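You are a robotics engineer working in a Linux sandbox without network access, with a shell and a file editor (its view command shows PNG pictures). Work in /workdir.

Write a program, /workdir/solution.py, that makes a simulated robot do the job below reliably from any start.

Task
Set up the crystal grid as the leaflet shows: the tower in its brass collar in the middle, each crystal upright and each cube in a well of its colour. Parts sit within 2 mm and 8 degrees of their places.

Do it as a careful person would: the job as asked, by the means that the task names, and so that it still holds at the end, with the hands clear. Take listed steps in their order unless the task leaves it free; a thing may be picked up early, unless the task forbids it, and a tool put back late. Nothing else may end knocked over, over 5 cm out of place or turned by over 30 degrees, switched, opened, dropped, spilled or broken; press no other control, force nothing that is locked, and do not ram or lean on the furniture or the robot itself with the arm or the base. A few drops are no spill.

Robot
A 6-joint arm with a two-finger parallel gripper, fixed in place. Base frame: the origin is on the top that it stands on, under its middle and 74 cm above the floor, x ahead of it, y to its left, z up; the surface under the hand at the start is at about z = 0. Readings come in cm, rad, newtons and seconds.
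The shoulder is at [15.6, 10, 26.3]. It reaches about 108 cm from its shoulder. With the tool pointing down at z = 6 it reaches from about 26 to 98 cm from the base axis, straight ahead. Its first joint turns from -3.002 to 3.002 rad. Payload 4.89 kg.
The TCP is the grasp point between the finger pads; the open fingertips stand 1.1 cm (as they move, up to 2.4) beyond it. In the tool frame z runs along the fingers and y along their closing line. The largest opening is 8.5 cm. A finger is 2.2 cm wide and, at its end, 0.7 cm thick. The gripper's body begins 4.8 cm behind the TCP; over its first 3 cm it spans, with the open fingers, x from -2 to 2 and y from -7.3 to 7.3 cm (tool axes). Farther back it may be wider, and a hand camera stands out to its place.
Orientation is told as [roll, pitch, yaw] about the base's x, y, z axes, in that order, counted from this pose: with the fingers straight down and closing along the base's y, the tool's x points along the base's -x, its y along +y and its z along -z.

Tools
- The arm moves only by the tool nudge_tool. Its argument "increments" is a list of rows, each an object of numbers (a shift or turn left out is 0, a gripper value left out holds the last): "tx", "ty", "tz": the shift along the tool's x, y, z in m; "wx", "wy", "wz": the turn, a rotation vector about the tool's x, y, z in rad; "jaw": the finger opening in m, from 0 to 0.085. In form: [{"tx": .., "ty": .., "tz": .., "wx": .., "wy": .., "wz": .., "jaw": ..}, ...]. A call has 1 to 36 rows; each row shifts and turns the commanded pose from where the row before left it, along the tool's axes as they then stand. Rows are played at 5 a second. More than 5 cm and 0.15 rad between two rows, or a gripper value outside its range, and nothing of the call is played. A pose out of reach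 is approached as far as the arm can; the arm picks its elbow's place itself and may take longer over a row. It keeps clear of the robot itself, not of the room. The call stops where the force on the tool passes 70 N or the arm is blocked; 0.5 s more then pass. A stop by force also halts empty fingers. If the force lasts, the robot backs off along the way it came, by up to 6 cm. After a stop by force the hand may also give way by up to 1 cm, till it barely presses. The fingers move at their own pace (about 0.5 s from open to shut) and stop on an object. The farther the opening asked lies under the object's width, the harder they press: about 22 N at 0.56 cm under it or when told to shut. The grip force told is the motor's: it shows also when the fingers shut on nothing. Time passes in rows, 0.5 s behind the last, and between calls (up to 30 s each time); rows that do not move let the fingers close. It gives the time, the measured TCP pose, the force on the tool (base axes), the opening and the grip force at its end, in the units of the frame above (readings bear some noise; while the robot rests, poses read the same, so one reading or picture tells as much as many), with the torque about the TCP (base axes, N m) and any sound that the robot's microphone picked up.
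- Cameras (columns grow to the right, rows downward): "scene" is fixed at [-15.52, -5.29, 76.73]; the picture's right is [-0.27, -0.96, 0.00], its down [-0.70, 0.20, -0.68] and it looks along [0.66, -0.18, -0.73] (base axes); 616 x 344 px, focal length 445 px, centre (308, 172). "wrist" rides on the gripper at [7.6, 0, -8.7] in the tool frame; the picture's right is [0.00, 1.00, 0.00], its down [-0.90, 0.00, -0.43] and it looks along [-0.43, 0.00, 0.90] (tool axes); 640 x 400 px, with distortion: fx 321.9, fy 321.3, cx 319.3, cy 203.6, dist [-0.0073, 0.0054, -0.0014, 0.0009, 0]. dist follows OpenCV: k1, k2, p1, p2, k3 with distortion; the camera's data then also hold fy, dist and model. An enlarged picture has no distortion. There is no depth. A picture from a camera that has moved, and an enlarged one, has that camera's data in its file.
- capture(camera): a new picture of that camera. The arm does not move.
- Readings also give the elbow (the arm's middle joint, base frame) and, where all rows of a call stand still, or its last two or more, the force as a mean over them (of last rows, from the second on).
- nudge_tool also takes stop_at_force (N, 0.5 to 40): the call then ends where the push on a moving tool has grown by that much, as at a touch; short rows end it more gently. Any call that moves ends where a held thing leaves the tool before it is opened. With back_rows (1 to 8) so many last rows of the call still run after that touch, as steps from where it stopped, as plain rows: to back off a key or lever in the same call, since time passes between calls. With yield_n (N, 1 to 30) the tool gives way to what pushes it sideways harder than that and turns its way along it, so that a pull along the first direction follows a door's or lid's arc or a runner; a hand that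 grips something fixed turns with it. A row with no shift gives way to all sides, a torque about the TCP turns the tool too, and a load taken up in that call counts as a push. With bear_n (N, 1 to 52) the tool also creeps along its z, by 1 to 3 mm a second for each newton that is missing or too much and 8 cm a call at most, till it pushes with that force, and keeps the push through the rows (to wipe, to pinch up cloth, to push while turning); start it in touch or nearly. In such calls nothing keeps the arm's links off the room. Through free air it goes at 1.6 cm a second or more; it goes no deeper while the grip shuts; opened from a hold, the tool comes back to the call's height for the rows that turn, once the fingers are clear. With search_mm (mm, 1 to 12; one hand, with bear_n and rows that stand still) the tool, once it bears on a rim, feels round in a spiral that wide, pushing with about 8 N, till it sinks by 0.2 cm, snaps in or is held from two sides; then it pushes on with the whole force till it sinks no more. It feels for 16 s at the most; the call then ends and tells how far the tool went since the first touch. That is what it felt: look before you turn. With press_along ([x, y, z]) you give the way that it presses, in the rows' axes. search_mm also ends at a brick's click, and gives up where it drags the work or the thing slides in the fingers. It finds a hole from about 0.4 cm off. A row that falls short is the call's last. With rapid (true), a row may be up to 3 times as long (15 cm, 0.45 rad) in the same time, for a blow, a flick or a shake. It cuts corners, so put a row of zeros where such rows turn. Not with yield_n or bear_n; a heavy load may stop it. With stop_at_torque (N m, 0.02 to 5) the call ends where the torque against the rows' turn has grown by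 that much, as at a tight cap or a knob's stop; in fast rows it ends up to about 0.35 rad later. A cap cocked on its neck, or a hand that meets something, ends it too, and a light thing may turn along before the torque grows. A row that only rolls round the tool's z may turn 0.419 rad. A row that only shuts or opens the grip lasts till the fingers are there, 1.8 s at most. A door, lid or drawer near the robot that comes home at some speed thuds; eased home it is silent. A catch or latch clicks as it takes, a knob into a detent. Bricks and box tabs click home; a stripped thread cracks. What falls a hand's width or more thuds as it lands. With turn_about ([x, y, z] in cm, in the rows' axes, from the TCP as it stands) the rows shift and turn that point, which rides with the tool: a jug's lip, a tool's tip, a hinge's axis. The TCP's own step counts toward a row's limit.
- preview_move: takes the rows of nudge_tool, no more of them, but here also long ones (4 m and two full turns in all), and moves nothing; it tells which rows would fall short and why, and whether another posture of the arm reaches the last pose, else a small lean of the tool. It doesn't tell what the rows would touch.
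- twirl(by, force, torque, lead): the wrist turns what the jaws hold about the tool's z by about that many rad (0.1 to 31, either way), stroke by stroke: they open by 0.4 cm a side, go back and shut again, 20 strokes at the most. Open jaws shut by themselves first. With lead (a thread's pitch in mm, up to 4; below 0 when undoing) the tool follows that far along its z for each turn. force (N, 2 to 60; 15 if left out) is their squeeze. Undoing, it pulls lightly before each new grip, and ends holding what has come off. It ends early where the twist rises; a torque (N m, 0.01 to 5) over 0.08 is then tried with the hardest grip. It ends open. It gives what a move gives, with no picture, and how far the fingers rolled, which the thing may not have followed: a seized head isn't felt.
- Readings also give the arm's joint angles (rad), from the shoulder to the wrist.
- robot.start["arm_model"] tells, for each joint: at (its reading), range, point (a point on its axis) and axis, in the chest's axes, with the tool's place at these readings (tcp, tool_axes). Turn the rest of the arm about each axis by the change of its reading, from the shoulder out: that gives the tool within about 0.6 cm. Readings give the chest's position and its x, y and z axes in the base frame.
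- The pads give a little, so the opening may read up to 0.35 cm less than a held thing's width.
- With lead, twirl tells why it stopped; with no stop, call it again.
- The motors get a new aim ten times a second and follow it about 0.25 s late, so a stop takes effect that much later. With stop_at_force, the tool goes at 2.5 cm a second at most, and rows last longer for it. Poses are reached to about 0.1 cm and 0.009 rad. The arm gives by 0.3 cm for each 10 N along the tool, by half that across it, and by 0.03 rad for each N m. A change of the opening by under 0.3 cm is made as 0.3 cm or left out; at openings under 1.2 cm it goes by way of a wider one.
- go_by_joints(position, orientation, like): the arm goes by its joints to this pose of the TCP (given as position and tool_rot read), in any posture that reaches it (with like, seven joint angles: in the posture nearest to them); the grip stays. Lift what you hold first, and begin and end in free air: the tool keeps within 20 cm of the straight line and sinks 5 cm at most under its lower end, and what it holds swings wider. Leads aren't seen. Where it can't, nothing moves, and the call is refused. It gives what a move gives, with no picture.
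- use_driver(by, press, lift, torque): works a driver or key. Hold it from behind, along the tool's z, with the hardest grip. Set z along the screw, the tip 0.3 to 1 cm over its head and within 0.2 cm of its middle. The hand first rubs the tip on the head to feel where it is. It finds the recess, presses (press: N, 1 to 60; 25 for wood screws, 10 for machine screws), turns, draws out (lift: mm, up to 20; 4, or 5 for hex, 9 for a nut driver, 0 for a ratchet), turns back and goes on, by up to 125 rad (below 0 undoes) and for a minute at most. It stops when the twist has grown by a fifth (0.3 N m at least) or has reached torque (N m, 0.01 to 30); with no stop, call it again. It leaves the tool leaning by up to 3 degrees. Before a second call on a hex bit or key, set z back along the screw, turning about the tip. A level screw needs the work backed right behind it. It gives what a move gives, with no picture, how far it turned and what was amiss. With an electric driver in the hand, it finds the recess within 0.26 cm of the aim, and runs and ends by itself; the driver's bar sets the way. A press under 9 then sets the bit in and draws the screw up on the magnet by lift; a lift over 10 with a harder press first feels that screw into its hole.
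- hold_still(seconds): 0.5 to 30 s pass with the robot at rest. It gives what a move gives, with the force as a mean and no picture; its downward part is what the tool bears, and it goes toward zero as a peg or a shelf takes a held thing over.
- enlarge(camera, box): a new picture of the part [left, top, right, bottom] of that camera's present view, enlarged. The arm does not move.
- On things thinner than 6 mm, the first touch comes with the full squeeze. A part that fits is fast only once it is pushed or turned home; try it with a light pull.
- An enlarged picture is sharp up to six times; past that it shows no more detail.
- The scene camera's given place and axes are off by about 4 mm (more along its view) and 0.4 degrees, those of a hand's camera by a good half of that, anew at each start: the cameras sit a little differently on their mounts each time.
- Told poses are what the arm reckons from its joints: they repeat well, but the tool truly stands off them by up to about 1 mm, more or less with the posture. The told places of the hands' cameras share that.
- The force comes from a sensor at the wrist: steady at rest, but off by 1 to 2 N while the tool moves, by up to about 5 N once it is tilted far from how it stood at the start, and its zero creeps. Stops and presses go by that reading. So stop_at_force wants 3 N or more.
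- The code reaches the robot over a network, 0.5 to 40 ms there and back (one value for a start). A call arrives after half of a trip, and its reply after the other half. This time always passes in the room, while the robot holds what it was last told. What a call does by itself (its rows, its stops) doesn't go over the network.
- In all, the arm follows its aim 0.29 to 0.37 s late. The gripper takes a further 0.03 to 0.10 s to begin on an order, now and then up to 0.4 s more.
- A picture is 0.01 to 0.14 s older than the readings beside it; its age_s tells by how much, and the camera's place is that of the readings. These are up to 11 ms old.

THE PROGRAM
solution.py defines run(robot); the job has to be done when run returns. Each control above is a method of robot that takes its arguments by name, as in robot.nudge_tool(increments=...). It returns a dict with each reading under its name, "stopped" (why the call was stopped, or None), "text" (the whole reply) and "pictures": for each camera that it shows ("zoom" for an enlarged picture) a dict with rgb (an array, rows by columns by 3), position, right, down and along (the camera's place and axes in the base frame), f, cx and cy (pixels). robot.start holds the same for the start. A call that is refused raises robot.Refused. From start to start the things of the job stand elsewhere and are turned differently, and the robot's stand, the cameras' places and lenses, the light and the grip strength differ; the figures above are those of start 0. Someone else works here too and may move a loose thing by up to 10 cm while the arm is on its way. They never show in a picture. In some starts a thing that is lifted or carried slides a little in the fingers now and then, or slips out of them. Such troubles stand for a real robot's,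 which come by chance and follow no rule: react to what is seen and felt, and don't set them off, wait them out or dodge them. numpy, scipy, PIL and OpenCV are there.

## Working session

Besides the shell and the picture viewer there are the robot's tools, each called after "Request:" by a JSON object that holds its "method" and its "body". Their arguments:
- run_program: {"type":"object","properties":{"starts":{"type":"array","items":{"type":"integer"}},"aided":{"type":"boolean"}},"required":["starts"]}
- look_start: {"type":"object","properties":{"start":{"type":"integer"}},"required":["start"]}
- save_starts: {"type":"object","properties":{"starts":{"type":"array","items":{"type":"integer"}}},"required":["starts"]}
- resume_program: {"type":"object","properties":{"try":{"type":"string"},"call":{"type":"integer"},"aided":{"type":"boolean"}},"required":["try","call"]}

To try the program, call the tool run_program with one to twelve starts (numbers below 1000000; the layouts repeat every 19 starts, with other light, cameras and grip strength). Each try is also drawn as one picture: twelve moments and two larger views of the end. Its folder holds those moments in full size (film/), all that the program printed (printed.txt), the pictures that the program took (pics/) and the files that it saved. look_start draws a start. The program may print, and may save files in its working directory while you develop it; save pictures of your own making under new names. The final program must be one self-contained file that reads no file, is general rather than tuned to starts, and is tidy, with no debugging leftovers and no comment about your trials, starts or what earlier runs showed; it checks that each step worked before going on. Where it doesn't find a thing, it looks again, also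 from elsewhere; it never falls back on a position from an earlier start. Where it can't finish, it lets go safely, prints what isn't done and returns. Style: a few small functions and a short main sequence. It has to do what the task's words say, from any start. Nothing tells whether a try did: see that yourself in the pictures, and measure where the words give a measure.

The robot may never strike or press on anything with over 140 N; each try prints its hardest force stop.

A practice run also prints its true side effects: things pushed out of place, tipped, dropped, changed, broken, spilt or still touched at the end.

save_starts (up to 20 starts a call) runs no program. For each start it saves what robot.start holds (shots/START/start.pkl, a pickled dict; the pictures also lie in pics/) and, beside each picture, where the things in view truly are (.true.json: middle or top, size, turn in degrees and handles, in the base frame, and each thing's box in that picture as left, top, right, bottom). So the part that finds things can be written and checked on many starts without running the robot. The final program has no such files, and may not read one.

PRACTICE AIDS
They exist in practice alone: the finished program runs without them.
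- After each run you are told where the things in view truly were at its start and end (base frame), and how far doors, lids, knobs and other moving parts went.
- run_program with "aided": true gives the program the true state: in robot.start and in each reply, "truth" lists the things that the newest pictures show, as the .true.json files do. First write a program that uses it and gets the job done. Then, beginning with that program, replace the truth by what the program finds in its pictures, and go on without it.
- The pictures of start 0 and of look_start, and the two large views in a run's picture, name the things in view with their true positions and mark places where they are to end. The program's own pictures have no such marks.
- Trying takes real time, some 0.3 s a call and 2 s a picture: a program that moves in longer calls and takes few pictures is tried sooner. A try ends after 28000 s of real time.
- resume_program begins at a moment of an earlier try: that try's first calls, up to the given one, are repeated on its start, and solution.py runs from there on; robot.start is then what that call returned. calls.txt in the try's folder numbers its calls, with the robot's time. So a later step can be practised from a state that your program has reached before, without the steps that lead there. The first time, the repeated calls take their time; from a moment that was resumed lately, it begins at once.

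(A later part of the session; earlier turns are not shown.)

```bash
cd /workdir && cat src/30_plate.py src/40_parts.py
```

```text
# ---------------------------------------------------------------- the plate

TINTS = {'brass': (0.27, -0.75), 'white': (0.12, -0.16), 'purple': (0.65, 0.8), 'pink': (0.54, 0.08),
         'red': (1.25, -0.23), 'orange': (0.7, -1.18), 'yellow': (0.21, -1.38), 'green': (-0.68, -0.67),
         'teal': (-0.82, -0.1), 'blue': (-0.28, 0.65)}


def search_plate(view, middle, span, cell=0.4):
    """The level pose near middle where the picture best shows the coloured rings, and how well (0 to 1)."""
    steps = np.arange(-span, span, cell)
    grid = np.stack(np.broadcast_arrays(middle[0] + steps, middle[1] + steps[:, None], PLATE_TOP), -1)
    tints = tint(view.colours(grid))
    shown = view.shows(grid)
    likeness = {}
    for colour in {well.colour for well in RINGED[1:]}:
        ideal = np.array(TINTS[colour], np.float32)
        cast = tints - np.float32([0.1, -0.1])
        alike = (unit(cast) @ unit(ideal - np.float32([0.1, -0.1])) > 0.9) & (np.linalg.norm(cast, axis=-1) > 0.25)
        alike = (alike & shown).astype(np.float32)
        near, far = (cv2.blur(alike, (round(size / cell) | 1,) * 2) for size in (4, 9))
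        likeness[colour] = np.clip(near - far, 0, 0.15) / 0.15
    pad, best = round(PLATE_RADIUS / cell), (-1, None)
    likeness = {colour: np.pad(image, pad) for colour, image in likeness.items()}
    for yaw in np.arange(0, 360, 4) * DEG:
        total = 0
        for well in RINGED[1:]:
            i, j = pad + np.round((turn(Z * yaw) @ well.pose[0])[1::-1] / cell).astype(int)
            total = total + likeness[well.colour][i:i + len(steps), j:j + len(steps)]
        total = cv2.GaussianBlur(total, (0, 0), 1.5)
        spot = np.unravel_index(total.argmax(), total.shape)
        if total[spot] > best[0]:
            best = total[spot], (grid[spot], turn(Z * yaw))
    return best[1], best[0] / len(RINGED[1:])


def fit_plate(view, pose, boxes=(), reaches=(0.3, 0.2, 0.15, 0.1), slack=(1, 1, 0.3, 0.004, 0.004, 0.1)):
    """The plate's pose by the borders of its rings, and the share of them that the picture bears out."""
    places, turns = fit_outline(RINGS, view, pose[0][None], pose[1][None], reaches, slack, boxes=boxes)
    match = Drawing(RINGS, view, places, turns, boxes).match(0.15)
    return (places[0], turns[0]), np.sum(match.support(0.05) * match.length) / (match.length.sum() + 5)


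def lock_on_plate(view, rough, boxes=()):
    """Like fit_plate, from a pose that may be off by a cm or so."""
    starts = [(rough[0] + (dx, dy, 0), turn(Z * yaw) @ rough[1]) for dx, dy, yaw in
              itertools.product((0, -0.6, 0.6), (0, -0.6, 0.6), (0, -0.06, 0.06))]
    places, turns = fit_outline(RINGS, view, *map(np.array, zip(*starts)), (0.5, 0.4, 0.3, 0.2),
                                (1, 1, 0.1, 0.004, 0.004, 0.1), boxes=boxes)
    match = Drawing(RINGS, view, places, turns, boxes).match(0.2)
    best = np.sum(match.support(0.08) * match.length, 1).argmax()
    return fit_plate(view, (places[best], turns[best]), boxes)


def calibrate(views, poses):
    """The hand camera's mounting error and the plate's pose, from the plate as fitted in several views."""
    matches = [Drawing(RINGS, view, pose[0][None], pose[1][None]).match(0.12) for view, pose in zip(views, poses)]
    found = []
    for view, match in zip(views, matches):
        good = match.support(0.05)[0] > 0.5
        targets = match.points[0] + match.across[0] * match.offset[0][:, None]
        found.append((RINGS.points[good], to_local((view.eye, view.axes), targets[good]), match.across[0][good] @ view.axes))

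    def plate(x):
        return np.array([x[0], x[1], PLATE_TOP]), turn(Z * x[2]) @ turn(Z * yaw_of(poses[0][1]))

    def misfit(x):
        errors = [0.05 * x[3:6] / 0.25, 0.05 * x[6:] / 0.004]
        for view, (points, targets, across) in zip(views, found):
            view.set_mount(x[3:])
            local = to_local((view.eye, view.axes), to_world(plate(x), points))
            errors.append(np.sum((local - targets * local[:, 2:] / targets[:, 2:]) * across, 1))
        return np.concatenate(errors)

    x = least_squares(misfit, np.r_[poses[0][0][:2], np.zeros(7)], loss='soft_l1', f_scale=0.05).x
    misfit(x)
    return x[3:], plate(x)


def yaw_of(rotation):
    return np.arctan2(rotation[1, 0], rotation[0, 0])


# ---------------------------------------------------------------- the parts

class Ground:
    """The table, the board on it and the plate on that."""

    def __init__(self, plate):
        self.board = self.plate = plate
        foot = compose(plate, (np.array([0, 14.1, -PLATE_TOP]), turn(X * -0.505)))
        self.fixtures = STAND + [box((-21.3, 21.3), (0, 16), (0, 30.6), foot)]

    def height(self, points, margin=0.0):
        """The height of the ground under these points, with board and plate grown by margin."""
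        on_board = np.all(np.abs(to_local(self.board, points)[..., :2]) < BOARD_HALF + margin, -1)
        on_plate = np.linalg.norm((points - self.plate[0])[..., :2], axis=-1) < PLATE_RADIUS + margin
        return np.maximum(on_board * BOARD_TOP, on_plate * PLATE_TOP)

    def gap_to_walls(self, points):
        local = to_local(self.board, points)[..., :2]
        return min(np.min(local - ROOM[0]), np.min(ROOM[1] - local))

    def settle(self, shape, eye, places, turns):
        """Slides a part along the line of sight till it rests on the ground."""
        for _ in range(3):
            points = places[:, None] + shape.outline.points @ turns.transpose(0, 2, 1)
            gap = np.min(points[..., 2] - self.height(points, -0.25), 1)
            places = places + (places - eye) * (gap / np.maximum(eye[2] - places[:, 2], 1))[:, None]
        return places


def flats(shape):
    """The outward normals of the faces that a part can rest on."""
    sides = [] if shape.round else [heading(k * 2 * np.pi / shape.sides) for k in range(shape.sides)]
    return np.array([-Z] + [Z] * (shape.height < 3) + sides)


def levelled(shape, turns):
    """Each turn made level on its lowest face, and by how much it leant."""
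    normals = flats(shape) @ turns.transpose(0, 2, 1)
    lowest = normals[np.arange(len(turns)), normals[..., 2].argmin(1)]
    lean = np.arccos(np.clip(-lowest[:, 2], -1, 1))
    return turn(unit(np.cross(lowest, -Z)) * lean[:, None]) @ turns, lean


def likely_turns(shape):
    """Ways in which a part may lie about, close enough together for a fit to find the rest."""
    def spun(ways, step, whole=360):
        return [turn(Z * yaw) @ way for yaw in np.arange(0, whole, step) * DEG for way in ways]

    upright = spun([np.eye(3)], 6, 360 / shape.sides)
    if shape is CUBE:
        return upright + spun([turn(X * 0.3), turn(X * 0.55), turn(X * 0.75), turn((X + Y) * 0.3), turn((X + Y) * 0.55)], 12)
    if shape is COLLAR:
        return upright + spun([turn(X * lean) @ way for lean in (0.27, 1.57) for way in upright[::3]], 30)
    lying = turn(Y * np.pi / 2)
    return upright + spun([lying], 6) + spun([turn(Y * 1.3), turn(Y * 1.8), lying @ turn(Z * np.pi / 6)], 12)


def edge_maps(view, shrink):
    """The shrunk picture's edges, sorted by the direction across them into eight maps."""
    small = cv2.GaussianBlur(cv2.resize(view.rgb, None, fx=shrink, fy=shrink, interpolation=cv2.INTER_AREA), (0, 0), 0.6)
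    dy, dx = np.gradient(small, axis=(0, 1))
    brightness = small.mean(-1, keepdims=True)
    slopes = np.array([contrast(dx * np.cos(a) + dy * np.sin(a), brightness) for a in np.arange(8) * np.pi / 8], np.float32)
    clear = np.maximum(slopes - 2 * np.roll(slopes, 4, axis=0), 0)
    clear = [np.maximum(image - 0.7 * cv2.blur(image, (9, 9)), 0) for image in clear]
    return np.array([cv2.GaussianBlur(cv2.dilate(image / (image + 0.025), np.ones((2, 2))), (0, 0), 0.6) for image in clear])


def edge_weights(drawing):
    """What a point adds to the evidence for a pose when it lies on an edge, and what it costs anyway."""
    return drawing.length * np.where(drawing.rim, 1, 0.7), drawing.length * np.where(drawing.rim, 0.45, 0.18)


def search_part(shape, view, places, turns, span, boxes=()):
    """Shifts each pose across the picture, by up to span, to where it best matches the edges. Best first."""
    shrink = 12 / view.scale(places[0])
    reach = round(12 * span)
    maps = np.pad(edge_maps(view, shrink), ((0, 0), (reach, reach + 1), (reach, reach + 1)))
    windows = np.lib.stride_tricks.sliding_window_view(maps, (2 * reach + 1,) * 2, axis=(1, 2))
    drawing = Drawing(shape.outline, view, places, turns, boxes)
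    pixels = view.project(drawing.points)
    normal = view.project(drawing.points + 0.1 * drawing.across) - pixels
    bins = np.round(np.arctan2(normal[..., 1], normal[..., 0]) * 8 / np.pi).astype(int) % 8
    cells = np.round((pixels + 0.5) * shrink).astype(int)
    gain, cost = edge_weights(drawing)
    scores, shifted = [], []
    for i, seen in enumerate(drawing.seen):
        total = np.tensordot(gain[i, seen].astype(np.float32), windows[bins[i, seen], cells[i, seen, 1], cells[i, seen, 0]], 1)
        spot = np.unravel_index(total.argmax(), total.shape)
        scores.append(total[spot] - 0.6 * cost[i].sum())
        shifted.append(view.at_height(view.project(places[i]) + (np.array(spot[::-1]) - reach) / shrink, places[i, 2]))
    order = np.argsort(scores)[::-1]
    return np.array(shifted)[order], turns[order]


def rate(shape, view, places, turns, boxes=()):
    """For each pose: the evidence for it (cm of edge), and the share of its rim that the picture bears out."""
    drawing = Drawing(shape.outline, view, places, turns, boxes).match(0.12)
    support, rim = drawing.support(0.04), drawing.length * drawing.rim
    gain, cost = edge_weights(drawing)
    return np.sum(gain * support - cost, 1), np.sum(rim * support, 1) / (rim.sum(1) + 0.5)


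FINE = (0.25, 0.2, 0.15, 0.12, 0.1, 0.08)


def fit_loose_part(shape, view, pixel, ground, boxes=()):
    """The pose of a part that rests on the ground near this pixel, with its evidence and its borne-out share."""
    turns = np.array(likely_turns(shape))
    places = ground.settle(shape, view.eye, np.tile(view.at_height(pixel, 2.0), (len(turns), 1)), turns)
    places, turns = search_part(shape, view, places, turns, 0.6 + 0.4 * shape.radius, boxes)
    level = levelled(shape, turns)[1] < 0.01
    keep = np.r_[np.flatnonzero(level)[:5], np.flatnonzero(~level)[:6]]
    places, turns = ground.settle(shape, view.eye, places[keep], turns[keep]), turns[keep]
    free = fit_outline(shape.outline, view, places, turns, (0.3,) + FINE, (1, 1, 0.5, 0.3, 0.3, 0.3), boxes=boxes)
    places, turns = np.concatenate([places, free[0]]), levelled(shape, np.concatenate([turns, free[1]]))[0]
    if shape is CUBE:
        ways = np.array([np.eye(3), turn(X * np.pi / 2), turn(Y * np.pi / 2)])
        best = np.argsort(-rate(shape, view, *free, boxes)[0])[:3]
        free = np.repeat(free[0][best], 3, 0), (free[1][best][:, None] @ ways).reshape(-1, 3, 3)
        best = np.r_[:2, best + len(keep)]
        places, turns = np.repeat(places[best], 3, 0), (turns[best][:, None] @ ways).reshape(-1, 3, 3)
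    fits = []
    for (places, turns), tilt, doubt in ((places, turns), 0.005, 0), (free, 0.3, 2.5):
        places = ground.settle(shape, view.eye, places, turns)
        sunk = 0.8 if ground.height(places[0]) == PLATE_TOP else 0.1
        places, turns = fit_outline(shape.outline, view, places, turns, FINE, (1, 1, sunk, tilt, tilt, 0.3), boxes=boxes)
        evidence, share = rate(shape, view, places, turns, boxes)
        fits += zip(evidence - doubt, share, zip(places, turns))
    evidence, share, pose = max(fits, key=lambda fit: fit[0])
    return pose, evidence, share


def refit(shape, view, starts, slack, axes=np.eye(3), boxes=()):
    """Fits a part from each of these poses. Gives the places, the turns, and what rate says of them."""
    places, turns = fit_outline(shape.outline, view, *map(np.array, zip(*starts)), FINE, slack, axes, boxes)
    return places, turns, *rate(shape, view, places, turns, boxes)


def gap_to_segment(points, a, b):
    share = np.clip((points - a) @ (b - a) / ((b - a) @ (b - a)), 0, 1)
    return np.linalg.norm(points - a - share[..., None] * (b - a), axis=-1)


NEUTRAL, BOARD_TINT, TABLE_TINT = np.array([(0.02, -0.03), (0.27, -0.38), (0.42, -0.56)])
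COLOURS = list(TINTS)


def shades(colour):
    """The tints that a glossy part of this colour takes as it mirrors more or less of the lamp and the wood."""
    def light(of):
        rgb = np.exp([of[0], 0, of[1]]) ** 2.2
        return rgb / rgb.max()

    amounts = np.r_[0, np.geomspace(0.004, 4, 30)]
    own = [light(np.array(TINTS[colour]) * depth) for depth in (0.9, 1, 1.1, 1.25)]
    mirrored = [light(NEUTRAL), light(BOARD_TINT), light(TABLE_TINT), light((NEUTRAL + BOARD_TINT) / 2)]
    logs = np.log([a + amount * b for a in own for b in mirrored for amount in amounts]) / 2.2
    return cKDTree(logs[:, ::2] - logs[:, 1:2])


SHADES = {colour: shades(colour) for colour in COLOURS}


def name_tints(tints):
    """For each tint the number of its colour."""
    gaps = [SHADES[colour].query(tints)[0] + 0.02 * np.linalg.norm(tints - TINTS[colour], axis=-1) for colour in COLOURS]
    return np.where(gap_to_segment(tints, NEUTRAL, TABLE_TINT) < 0.1, COLOURS.index('white'), np.argmin(gaps, axis=0))


def colour_of(shape, view, pose, cast):
    """Which of its shape's colours a fitted part has; None if that is not plain."""
    if shape is COLLAR:
        return 'brass'
    corners = shape.corners * 0.93
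    spots = np.vstack([(corners[:, None] * k + corners * (1 - k)).reshape(-1, 3) for k in (0.7, 0.9)])
    rgb = view.colours(to_world(pose, spots), 1.0)
    tints = tint(rgb[rgb.max(1) < 235]) - cast
    if len(tints) < 20:
        return None
    if shape is TOWER:
        return 'white' if np.median(gap_to_segment(tints, NEUTRAL, 0.8 * BOARD_TINT)) < 0.08 else None
    vivid = gap_to_segment(tints, NEUTRAL, TABLE_TINT)
    telling = tints[vivid > max(0.5 * np.percentile(vivid, 90), 0.08)]
    if len(telling) < 8:
        return None
    gaps = sorted((np.mean(SHADES[colour].query(telling)[0]), colour) for colour in COLOURS if SHAPES[colour] is shape)
    best, second = gaps[0][0], gaps[1][0] if len(gaps) > 1 else 1
    return gaps[0][1] if best < 0.12 and second > 1.5 * best + 0.02 else None


def silhouette(view, points, grow=0.0):
    """A mask of the picture within the hull of these points, grown by so many cm."""
    mask = np.zeros(view.rgb.shape[:2], np.uint8)
    hull = cv2.convexHull(np.clip(view.project(points), -5000, 5000).round().astype(np.int32))
    cv2.fillConvexPoly(mask, hull, 1)
    if grow:
        cv2.polylines(mask, [hull], True, 1, min(round(2 * grow * view.scale(points[0])) + 1, 50))
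    return mask > 0


def foreground(view, ground, boxes, cast):
    """Masks of where the work area is in plain sight, and of what there is neither wood nor print."""
    coarse = np.stack(np.meshgrid(np.arange(2, view.size[0], 4), np.arange(2, view.size[1] + 2, 4)), -1)
    spots = view.at_height(coarse, 0.1)
    local = to_local(ground.board, spots)
    plain = (np.abs(local[..., 0]) < 60) & (np.abs(local[..., 1] + 7) < 39) & ~behind(boxes, view.eye, spots)
    plain &= np.linalg.norm(spots - view.eye, axis=-1) < 65

    def enlarged(mask):
        return cv2.resize(mask.astype(np.uint8), None, fx=4, fy=4, interpolation=cv2.INTER_NEAREST)[:view.size[1]] > 0

    plain = enlarged(cv2.erode(plain.astype(np.uint8), np.ones((3, 3))))
    rgb = cv2.GaussianBlur(view.rgb, (0, 0), 1.0)
    tints, bright = tint(rgb) - cast, rgb.max(-1)
    filled = np.where(plain, bright, np.median(bright[plain]) if plain.any() else 0)
    usual = cv2.medianBlur(filled.astype(np.uint8), 101).astype(np.float32)
    odd = (gap_to_segment(tints, 0.9 * BOARD_TINT, TABLE_TINT) > 0.13) & (bright > 25)
    vivid = gap_to_segment(tints, NEUTRAL, TABLE_TINT)
    odd &= (vivid > 0.16) | (bright > 0.75 * usual)
    odd |= bright > np.minimum(1.9 * usual, 248)
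    disc = np.vstack([polygon(32, PLATE_RADIUS, z) for z in (0, BOARD_TOP - PLATE_TOP)])
    on_plate = silhouette(view, to_world(ground.plate, disc), 0.2)
    if (on_plate & plain).any():
        odd &= ~on_plate | (vivid > 0.26) & (bright > 35) | (bright > 2 * np.median(bright[on_plate & plain]) + 20)
        for well in RINGED:
            outer, inner = (to_world(ground.plate, ring(well, share)) for share in (1.6, -0.6))
            odd &= ~silhouette(view, outer) | silhouette(view, inner)
    return plain, odd & plain, tints


def blobs(view, mask, tints):
    """(colour, pixel) of each patch of one colour in the mask that is big enough for a part, largest first."""
    mask = cv2.morphologyEx(mask.astype(np.uint8), cv2.MORPH_OPEN, np.ones((4, 4))) > 0
    names = np.full(mask.shape, -1)
    names[mask] = name_tints(tints[mask])
    found = []
    for number, colour in enumerate(COLOURS):
        patches = cv2.morphologyEx((names == number).astype(np.uint8), cv2.MORPH_CLOSE, np.ones((5, 5)))
        _, _, stats, middles = cv2.connectedComponentsWithStats(patches)
        for stat, middle in zip(stats[1:], middles[1:]):
            area = stat[4] / view.scale(view.at_height(middle, 2.0)) ** 2
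            if 0.8 < area < 70:
                found.append((area, colour, middle))
    return [(colour, middle) for _, colour, middle in sorted(found, key=lambda blob: -blob[0])]
```

```bash
cd /workdir && cat src/50_world.py src/60_arm.py
```

```text
# ---------------------------------------------------------------- what stands where

class Part:
    def __init__(self, colour, pose):
        self.colour, self.shape, self.pose = colour, SHAPES[colour], pose
        self.well = None
        self.tries = 0

    def box(self):
        return self.pose, self.shape.half

    def corners(self):
        return to_world(self.pose, self.shape.corners)


class World:
    def __init__(self, plate):
        self.ground = Ground(plate)
        self.parts, self.lost = [], []
        self.bumps = []

    def loose(self, colours=COLOURS):
        return [part for part in self.parts if part.well is None and part.colour in colours]

    def seated_in(self, well):
        return next((part for part in self.parts if part.well is well), None)

    def missing(self):
        """The colours of which a part is not accounted for."""
        have = [part.colour for part in self.parts]
        return {colour for colour in COLOURS if have.count(colour) < STOCK[colour]}

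    def lose(self, parts):
        """Forgets where these parts are."""
        self.parts = [part for part in self.parts if part not in parts]
        self.lost = self.lost + list(parts)

    def add(self, new, just_seen=()):
        """Takes in a part that was seen; it replaces one in the same place, or one of its colour too many."""
        def distance(part):
            return np.linalg.norm(part.pose[0] - new.pose[0])

        self.lose([part for part in self.parts if distance(part) < 1.5])
        alike = [part for part in self.parts if part.colour == new.colour]
        if len(alike) >= STOCK[new.colour]:
            self.lose([min(alike, key=lambda part: (part in just_seen, part.well is not None, distance(part)))])
        earlier = min((part for part in self.lost if part.colour == new.colour), key=distance, default=None)
        new.pose = new.pose[0], self.attitude(new, earlier)
        if earlier:
            new.tries = earlier.tries
            self.lost.remove(earlier)
        self.parts.append(new)

    def attitude(self, part, earlier):
        """Of the turns in which a part looks as it does, the likeliest.

        A cube's two ends look alike: its top is where it was before, else up, else away from the board it fell off."""
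        place, rotation = part.pose
        if part.shape is CUBE:
            local = to_local(self.ground.board, place)[:2]
            outward = self.ground.board[1][:, :2] @ (np.sign(local) * np.exp(np.abs(local) - BOARD_HALF))
            top = earlier.pose[1][:, 2] if earlier else Z
            if rotation[:, 2] @ (top if abs(rotation[:, 2] @ top) > 0.7 else 2 * Z + unit(outward)) < 0:
                rotation = rotation @ turn(X * np.pi)
        return nearest_turn(rotation, part.shape.spins, earlier.pose[1]) if earlier else rotation

    def seat(self, well):
        """The pose of a part that sits in this well."""
        place, rotation = compose(self.ground.plate, well.pose)
        collar = self.seated_in(WELLS[0])
        if well.colour == 'white' and collar:
            place, rotation = np.r_[collar.pose[0][:2], place[2]], turn(Z * yaw_of(collar.pose[1]))
        return place + Z * (SHAPES[well.colour].height / 2 - well.depth), rotation

    def clearance(self, tools, opening, but=None, load=None):
        """The least room round the hand and wrist, and round a load (shape, pose in the hand), in these tool poses.

        Empty fingertips may come close to the ground."""
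        places, turns = map(np.array, zip(*tools))
        own, boxes = hand_points(opening), hand_boxes(opening)
        if load:
            own, boxes = np.vstack([own, to_world(load[1], load[0].corners)]), boxes + [(load[1], load[0].half)]
        points = places[:, None] + own @ turns.transpose(0, 2, 1)
        above = points[..., 2] - self.ground.height(points, 0.2) - 0.12
        if not load:
            above[(above > 0) & are_tips(own)] += 1.2
        joints = np.array([Posture(tool).joints for tool in tools])
        gaps = [above.min(), gap_to_boxes(self.ground.fixtures, points).min() - 0.5, self.ground.gap_to_walls(points),
                gap_to_boxes(self.ground.fixtures[:1] + self.ground.fixtures[3:], joints).min() - 7,
                joints[..., 2].min() - 9, self.ground.gap_to_walls(joints) - 7.5]
        others = [to_world(part.pose, part.shape.skin) for part in self.parts if part is not but]
        if others:
            local = ((np.vstack(others) - places[:, None]) @ turns).reshape(-1, 3)
            near = local[np.all(np.abs(local - (2, 0, -4)) < (10, 9.5, 15), axis=1)]
            gaps.append(gap_to_boxes(boxes, near).min(initial=2))
        return min(gaps)

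    def is_free(self, well, but=None):
        """Whether no loose part lies in or over a well."""
        seat, shape = self.seat(well), SHAPES[well.colour]
        return all(gap_to_boxes([(seat, shape.half)], to_world(part.pose, part.shape.skin)).min() > 0.15
                   for part in self.loose() if part is not but)

    def bumped(self, tool):
        """Whether the hand has failed to get to a pose like this one."""
        return any(np.linalg.norm(tool[0] - bump[0]) < 4 and angle_between(tool[1], bump[1]) < 0.35 for bump in self.bumps)

    def on_plate(self, part):
        return self.ground.height(part.pose[0], 0.5) == PLATE_TOP


def yaw_and_lean(rotation):
    """A tool's turn as a yaw and, before it, a lean (rotation vector) from pointing down."""
    quaternion = Rotation.from_matrix(rotation @ DOWN).as_quat()
    yaw = 2 * np.arctan2(quaternion[2], quaternion[3])
    return yaw, Rotation.from_matrix(turn(Z * -yaw) @ rotation @ DOWN).as_rotvec()


def way_over(start, goal, outermost, level, curved):
    """Tool poses up from start, across with the outermost points at level or higher, and down to goal."""
    (yaw, lean), (goal_yaw, goal_lean) = yaw_and_lean(start[1]), yaw_and_lean(goal[1])
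    first, last = Posture(start), Posture(goal)
    wanted = (last.pan - last.roll) - (first.pan - first.roll)
    spin = wanted + (goal_yaw - yaw - wanted + np.pi) % (2 * np.pi) - np.pi
    shift = goal[0] - start[0]
    count = int(max(np.linalg.norm(shift) / 4.5, np.hypot(spin, np.linalg.norm(goal_lean - lean)) / 0.14)) + 1
    ends = [complex(*(pose[0] - SHOULDER)[:2]) for pose in (start, goal)]
    across = []
    for share in np.linspace(0, 1, count + 1):
        rotation = turn(Z * (yaw + share * spin)) @ turn(lean + share * (goal_lean - lean)) @ DOWN
        place = start[0] + share * shift
        if curved:
            spot = ends[0] * (ends[1] / ends[0]) ** share
            place[:2] = SHOULDER[:2] + (spot.real, spot.imag)
        place[2] = max(place[2], level - (outermost @ rotation[2]).min())
        across.append((place, rotation))
    return straight(start, across[0])[:-1] + across + straight(across[-1], goal)


def straight(start, goal, step=4.5):
    """Tool poses from start (not itself) to goal, no more than a row apart."""
    twist = Rotation.from_matrix(start[1].T @ goal[1]).as_rotvec()
    count = int(np.ceil(max(np.linalg.norm(goal[0] - start[0]) / step, np.linalg.norm(twist) / 0.145) - 1e-6))
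    return [(start[0] + (goal[0] - start[0]) * k / count, start[1] @ turn(twist * k / count)) for k in range(1, count + 1)]


def routes(world, start, goal, opening, load=None):
    """Clear ways from one tool pose to another, the lowest first."""
    outermost = hand_points(opening)
    if load:
        outermost = np.vstack([outermost, to_world(load[1], load[0].corners)])
    lowest = 8.5 if world.seated_in(WELLS[1]) else 11.5
    for level, curved in itertools.product((lowest, 14, 21, 30), (False, True)):
        way = way_over(start, goal, outermost, level, curved)
        flying = [pose for pose in way if min(np.linalg.norm((pose[0] - end[0])[:2]) + 9 * angle_between(pose[1], end[1])
                                              for end in (start, goal)) > 0.01]
        if not all(Posture(pose).possible() for pose in way[1:]):
            continue
        ends = min(world.clearance([pose], opening, load=load) for pose in (start, goal))
        if flying and world.clearance(flying, opening, load=load) < np.clip(ends, 0.5, 1.2):
            continue
        if world.clearance(way, opening) > min(0.2, world.clearance([start], opening) - 0.1):
            yield way


# ---------------------------------------------------------------- moving

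class Trouble(Exception):
    """A step did not work out; what is known of the parts has to be checked before going on."""


class Arm:
    """Moves the tool by poses in the base frame. aim is the pose last commanded, tool the one measured."""

    def __init__(self, robot):
        self.robot = robot
        self.read(robot.start)
        self.aim, self.opening = self.tool, 8.5

    def read(self, reply):
        self.tool = np.array(reply['position'], float), Rotation.from_euler('xyz', reply['tool_rot']).as_matrix() @ DOWN
        self.width, self.force = reply['grip_width'], np.array(reply['ft_force'], float)

    def rows(self, poses):
        steps = [compose(inverse(a), b) for a, b in zip([self.aim] + poses, poses)]
        return [dict(zip(('tx', 'ty', 'tz', 'wx', 'wy', 'wz'),
                         np.r_[shift / 100, Rotation.from_matrix(twist).as_rotvec()].tolist())) for shift, twist in steps]

    def can_follow(self, poses):
        stride = len(poses) // 36 + 1
        try:
            reply = self.robot.preview_move(increments=self.rows(poses[::-stride][::-1]))
        except self.robot.Refused:
            return False
        return 'fall short' not in reply['text']

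    def follow(self, poses, step=4.9, opening=None, **guard):
        """Goes through the poses. Tells whether it got to the last, without a stop."""
        poses = [pose for a, b in zip([self.aim] + poses, poses) for pose in straight(a, b, step)]
        poses += poses[-1:] or [self.aim]
        stopped = False
        while poses and not stopped:
            rows = self.rows(poses[:36])
            if opening is not None:
                rows[0]['jaw'], self.opening = opening / 100, opening
            reply = self.robot.nudge_tool(increments=rows, **guard)
            self.read(reply)
            self.aim, poses, stopped = poses[:36][-1], poses[36:], bool(reply['stopped'])
        if not stopped and self.is_off(0.2):
            self.rest()
        if stopped or self.is_off(0.8):
            self.aim = self.tool
            return False
        if not guard:
            drift = Rotation.from_matrix(self.aim[1].T @ self.tool[1]).as_rotvec()
            self.aim = self.aim[0] + 0.5 * (self.tool[0] - self.aim[0]), self.aim[1] @ turn(0.3 * drift)
        return True

    def is_off(self, by):
        return np.linalg.norm(self.tool[0] - self.aim[0]) + 5 * angle_between(self.tool[1], self.aim[1]) > by

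    def rest(self):
        self.read(self.robot.hold_still(seconds=0.5))

    def holds(self, shape):
        return shape.width - 0.5 < self.width < 1.2 * shape.width + 0.2

    def grip(self, opening):
        self.opening = opening
        self.read(self.robot.nudge_tool(increments=[{'jaw': opening / 100}, {'tz': 0.0}]))


def raised(pose, by):
    return pose[0] + Z * by, pose[1]


def backed(tool, by):
    return tool[0] - tool[1][:, 2] * by, tool[1]
```

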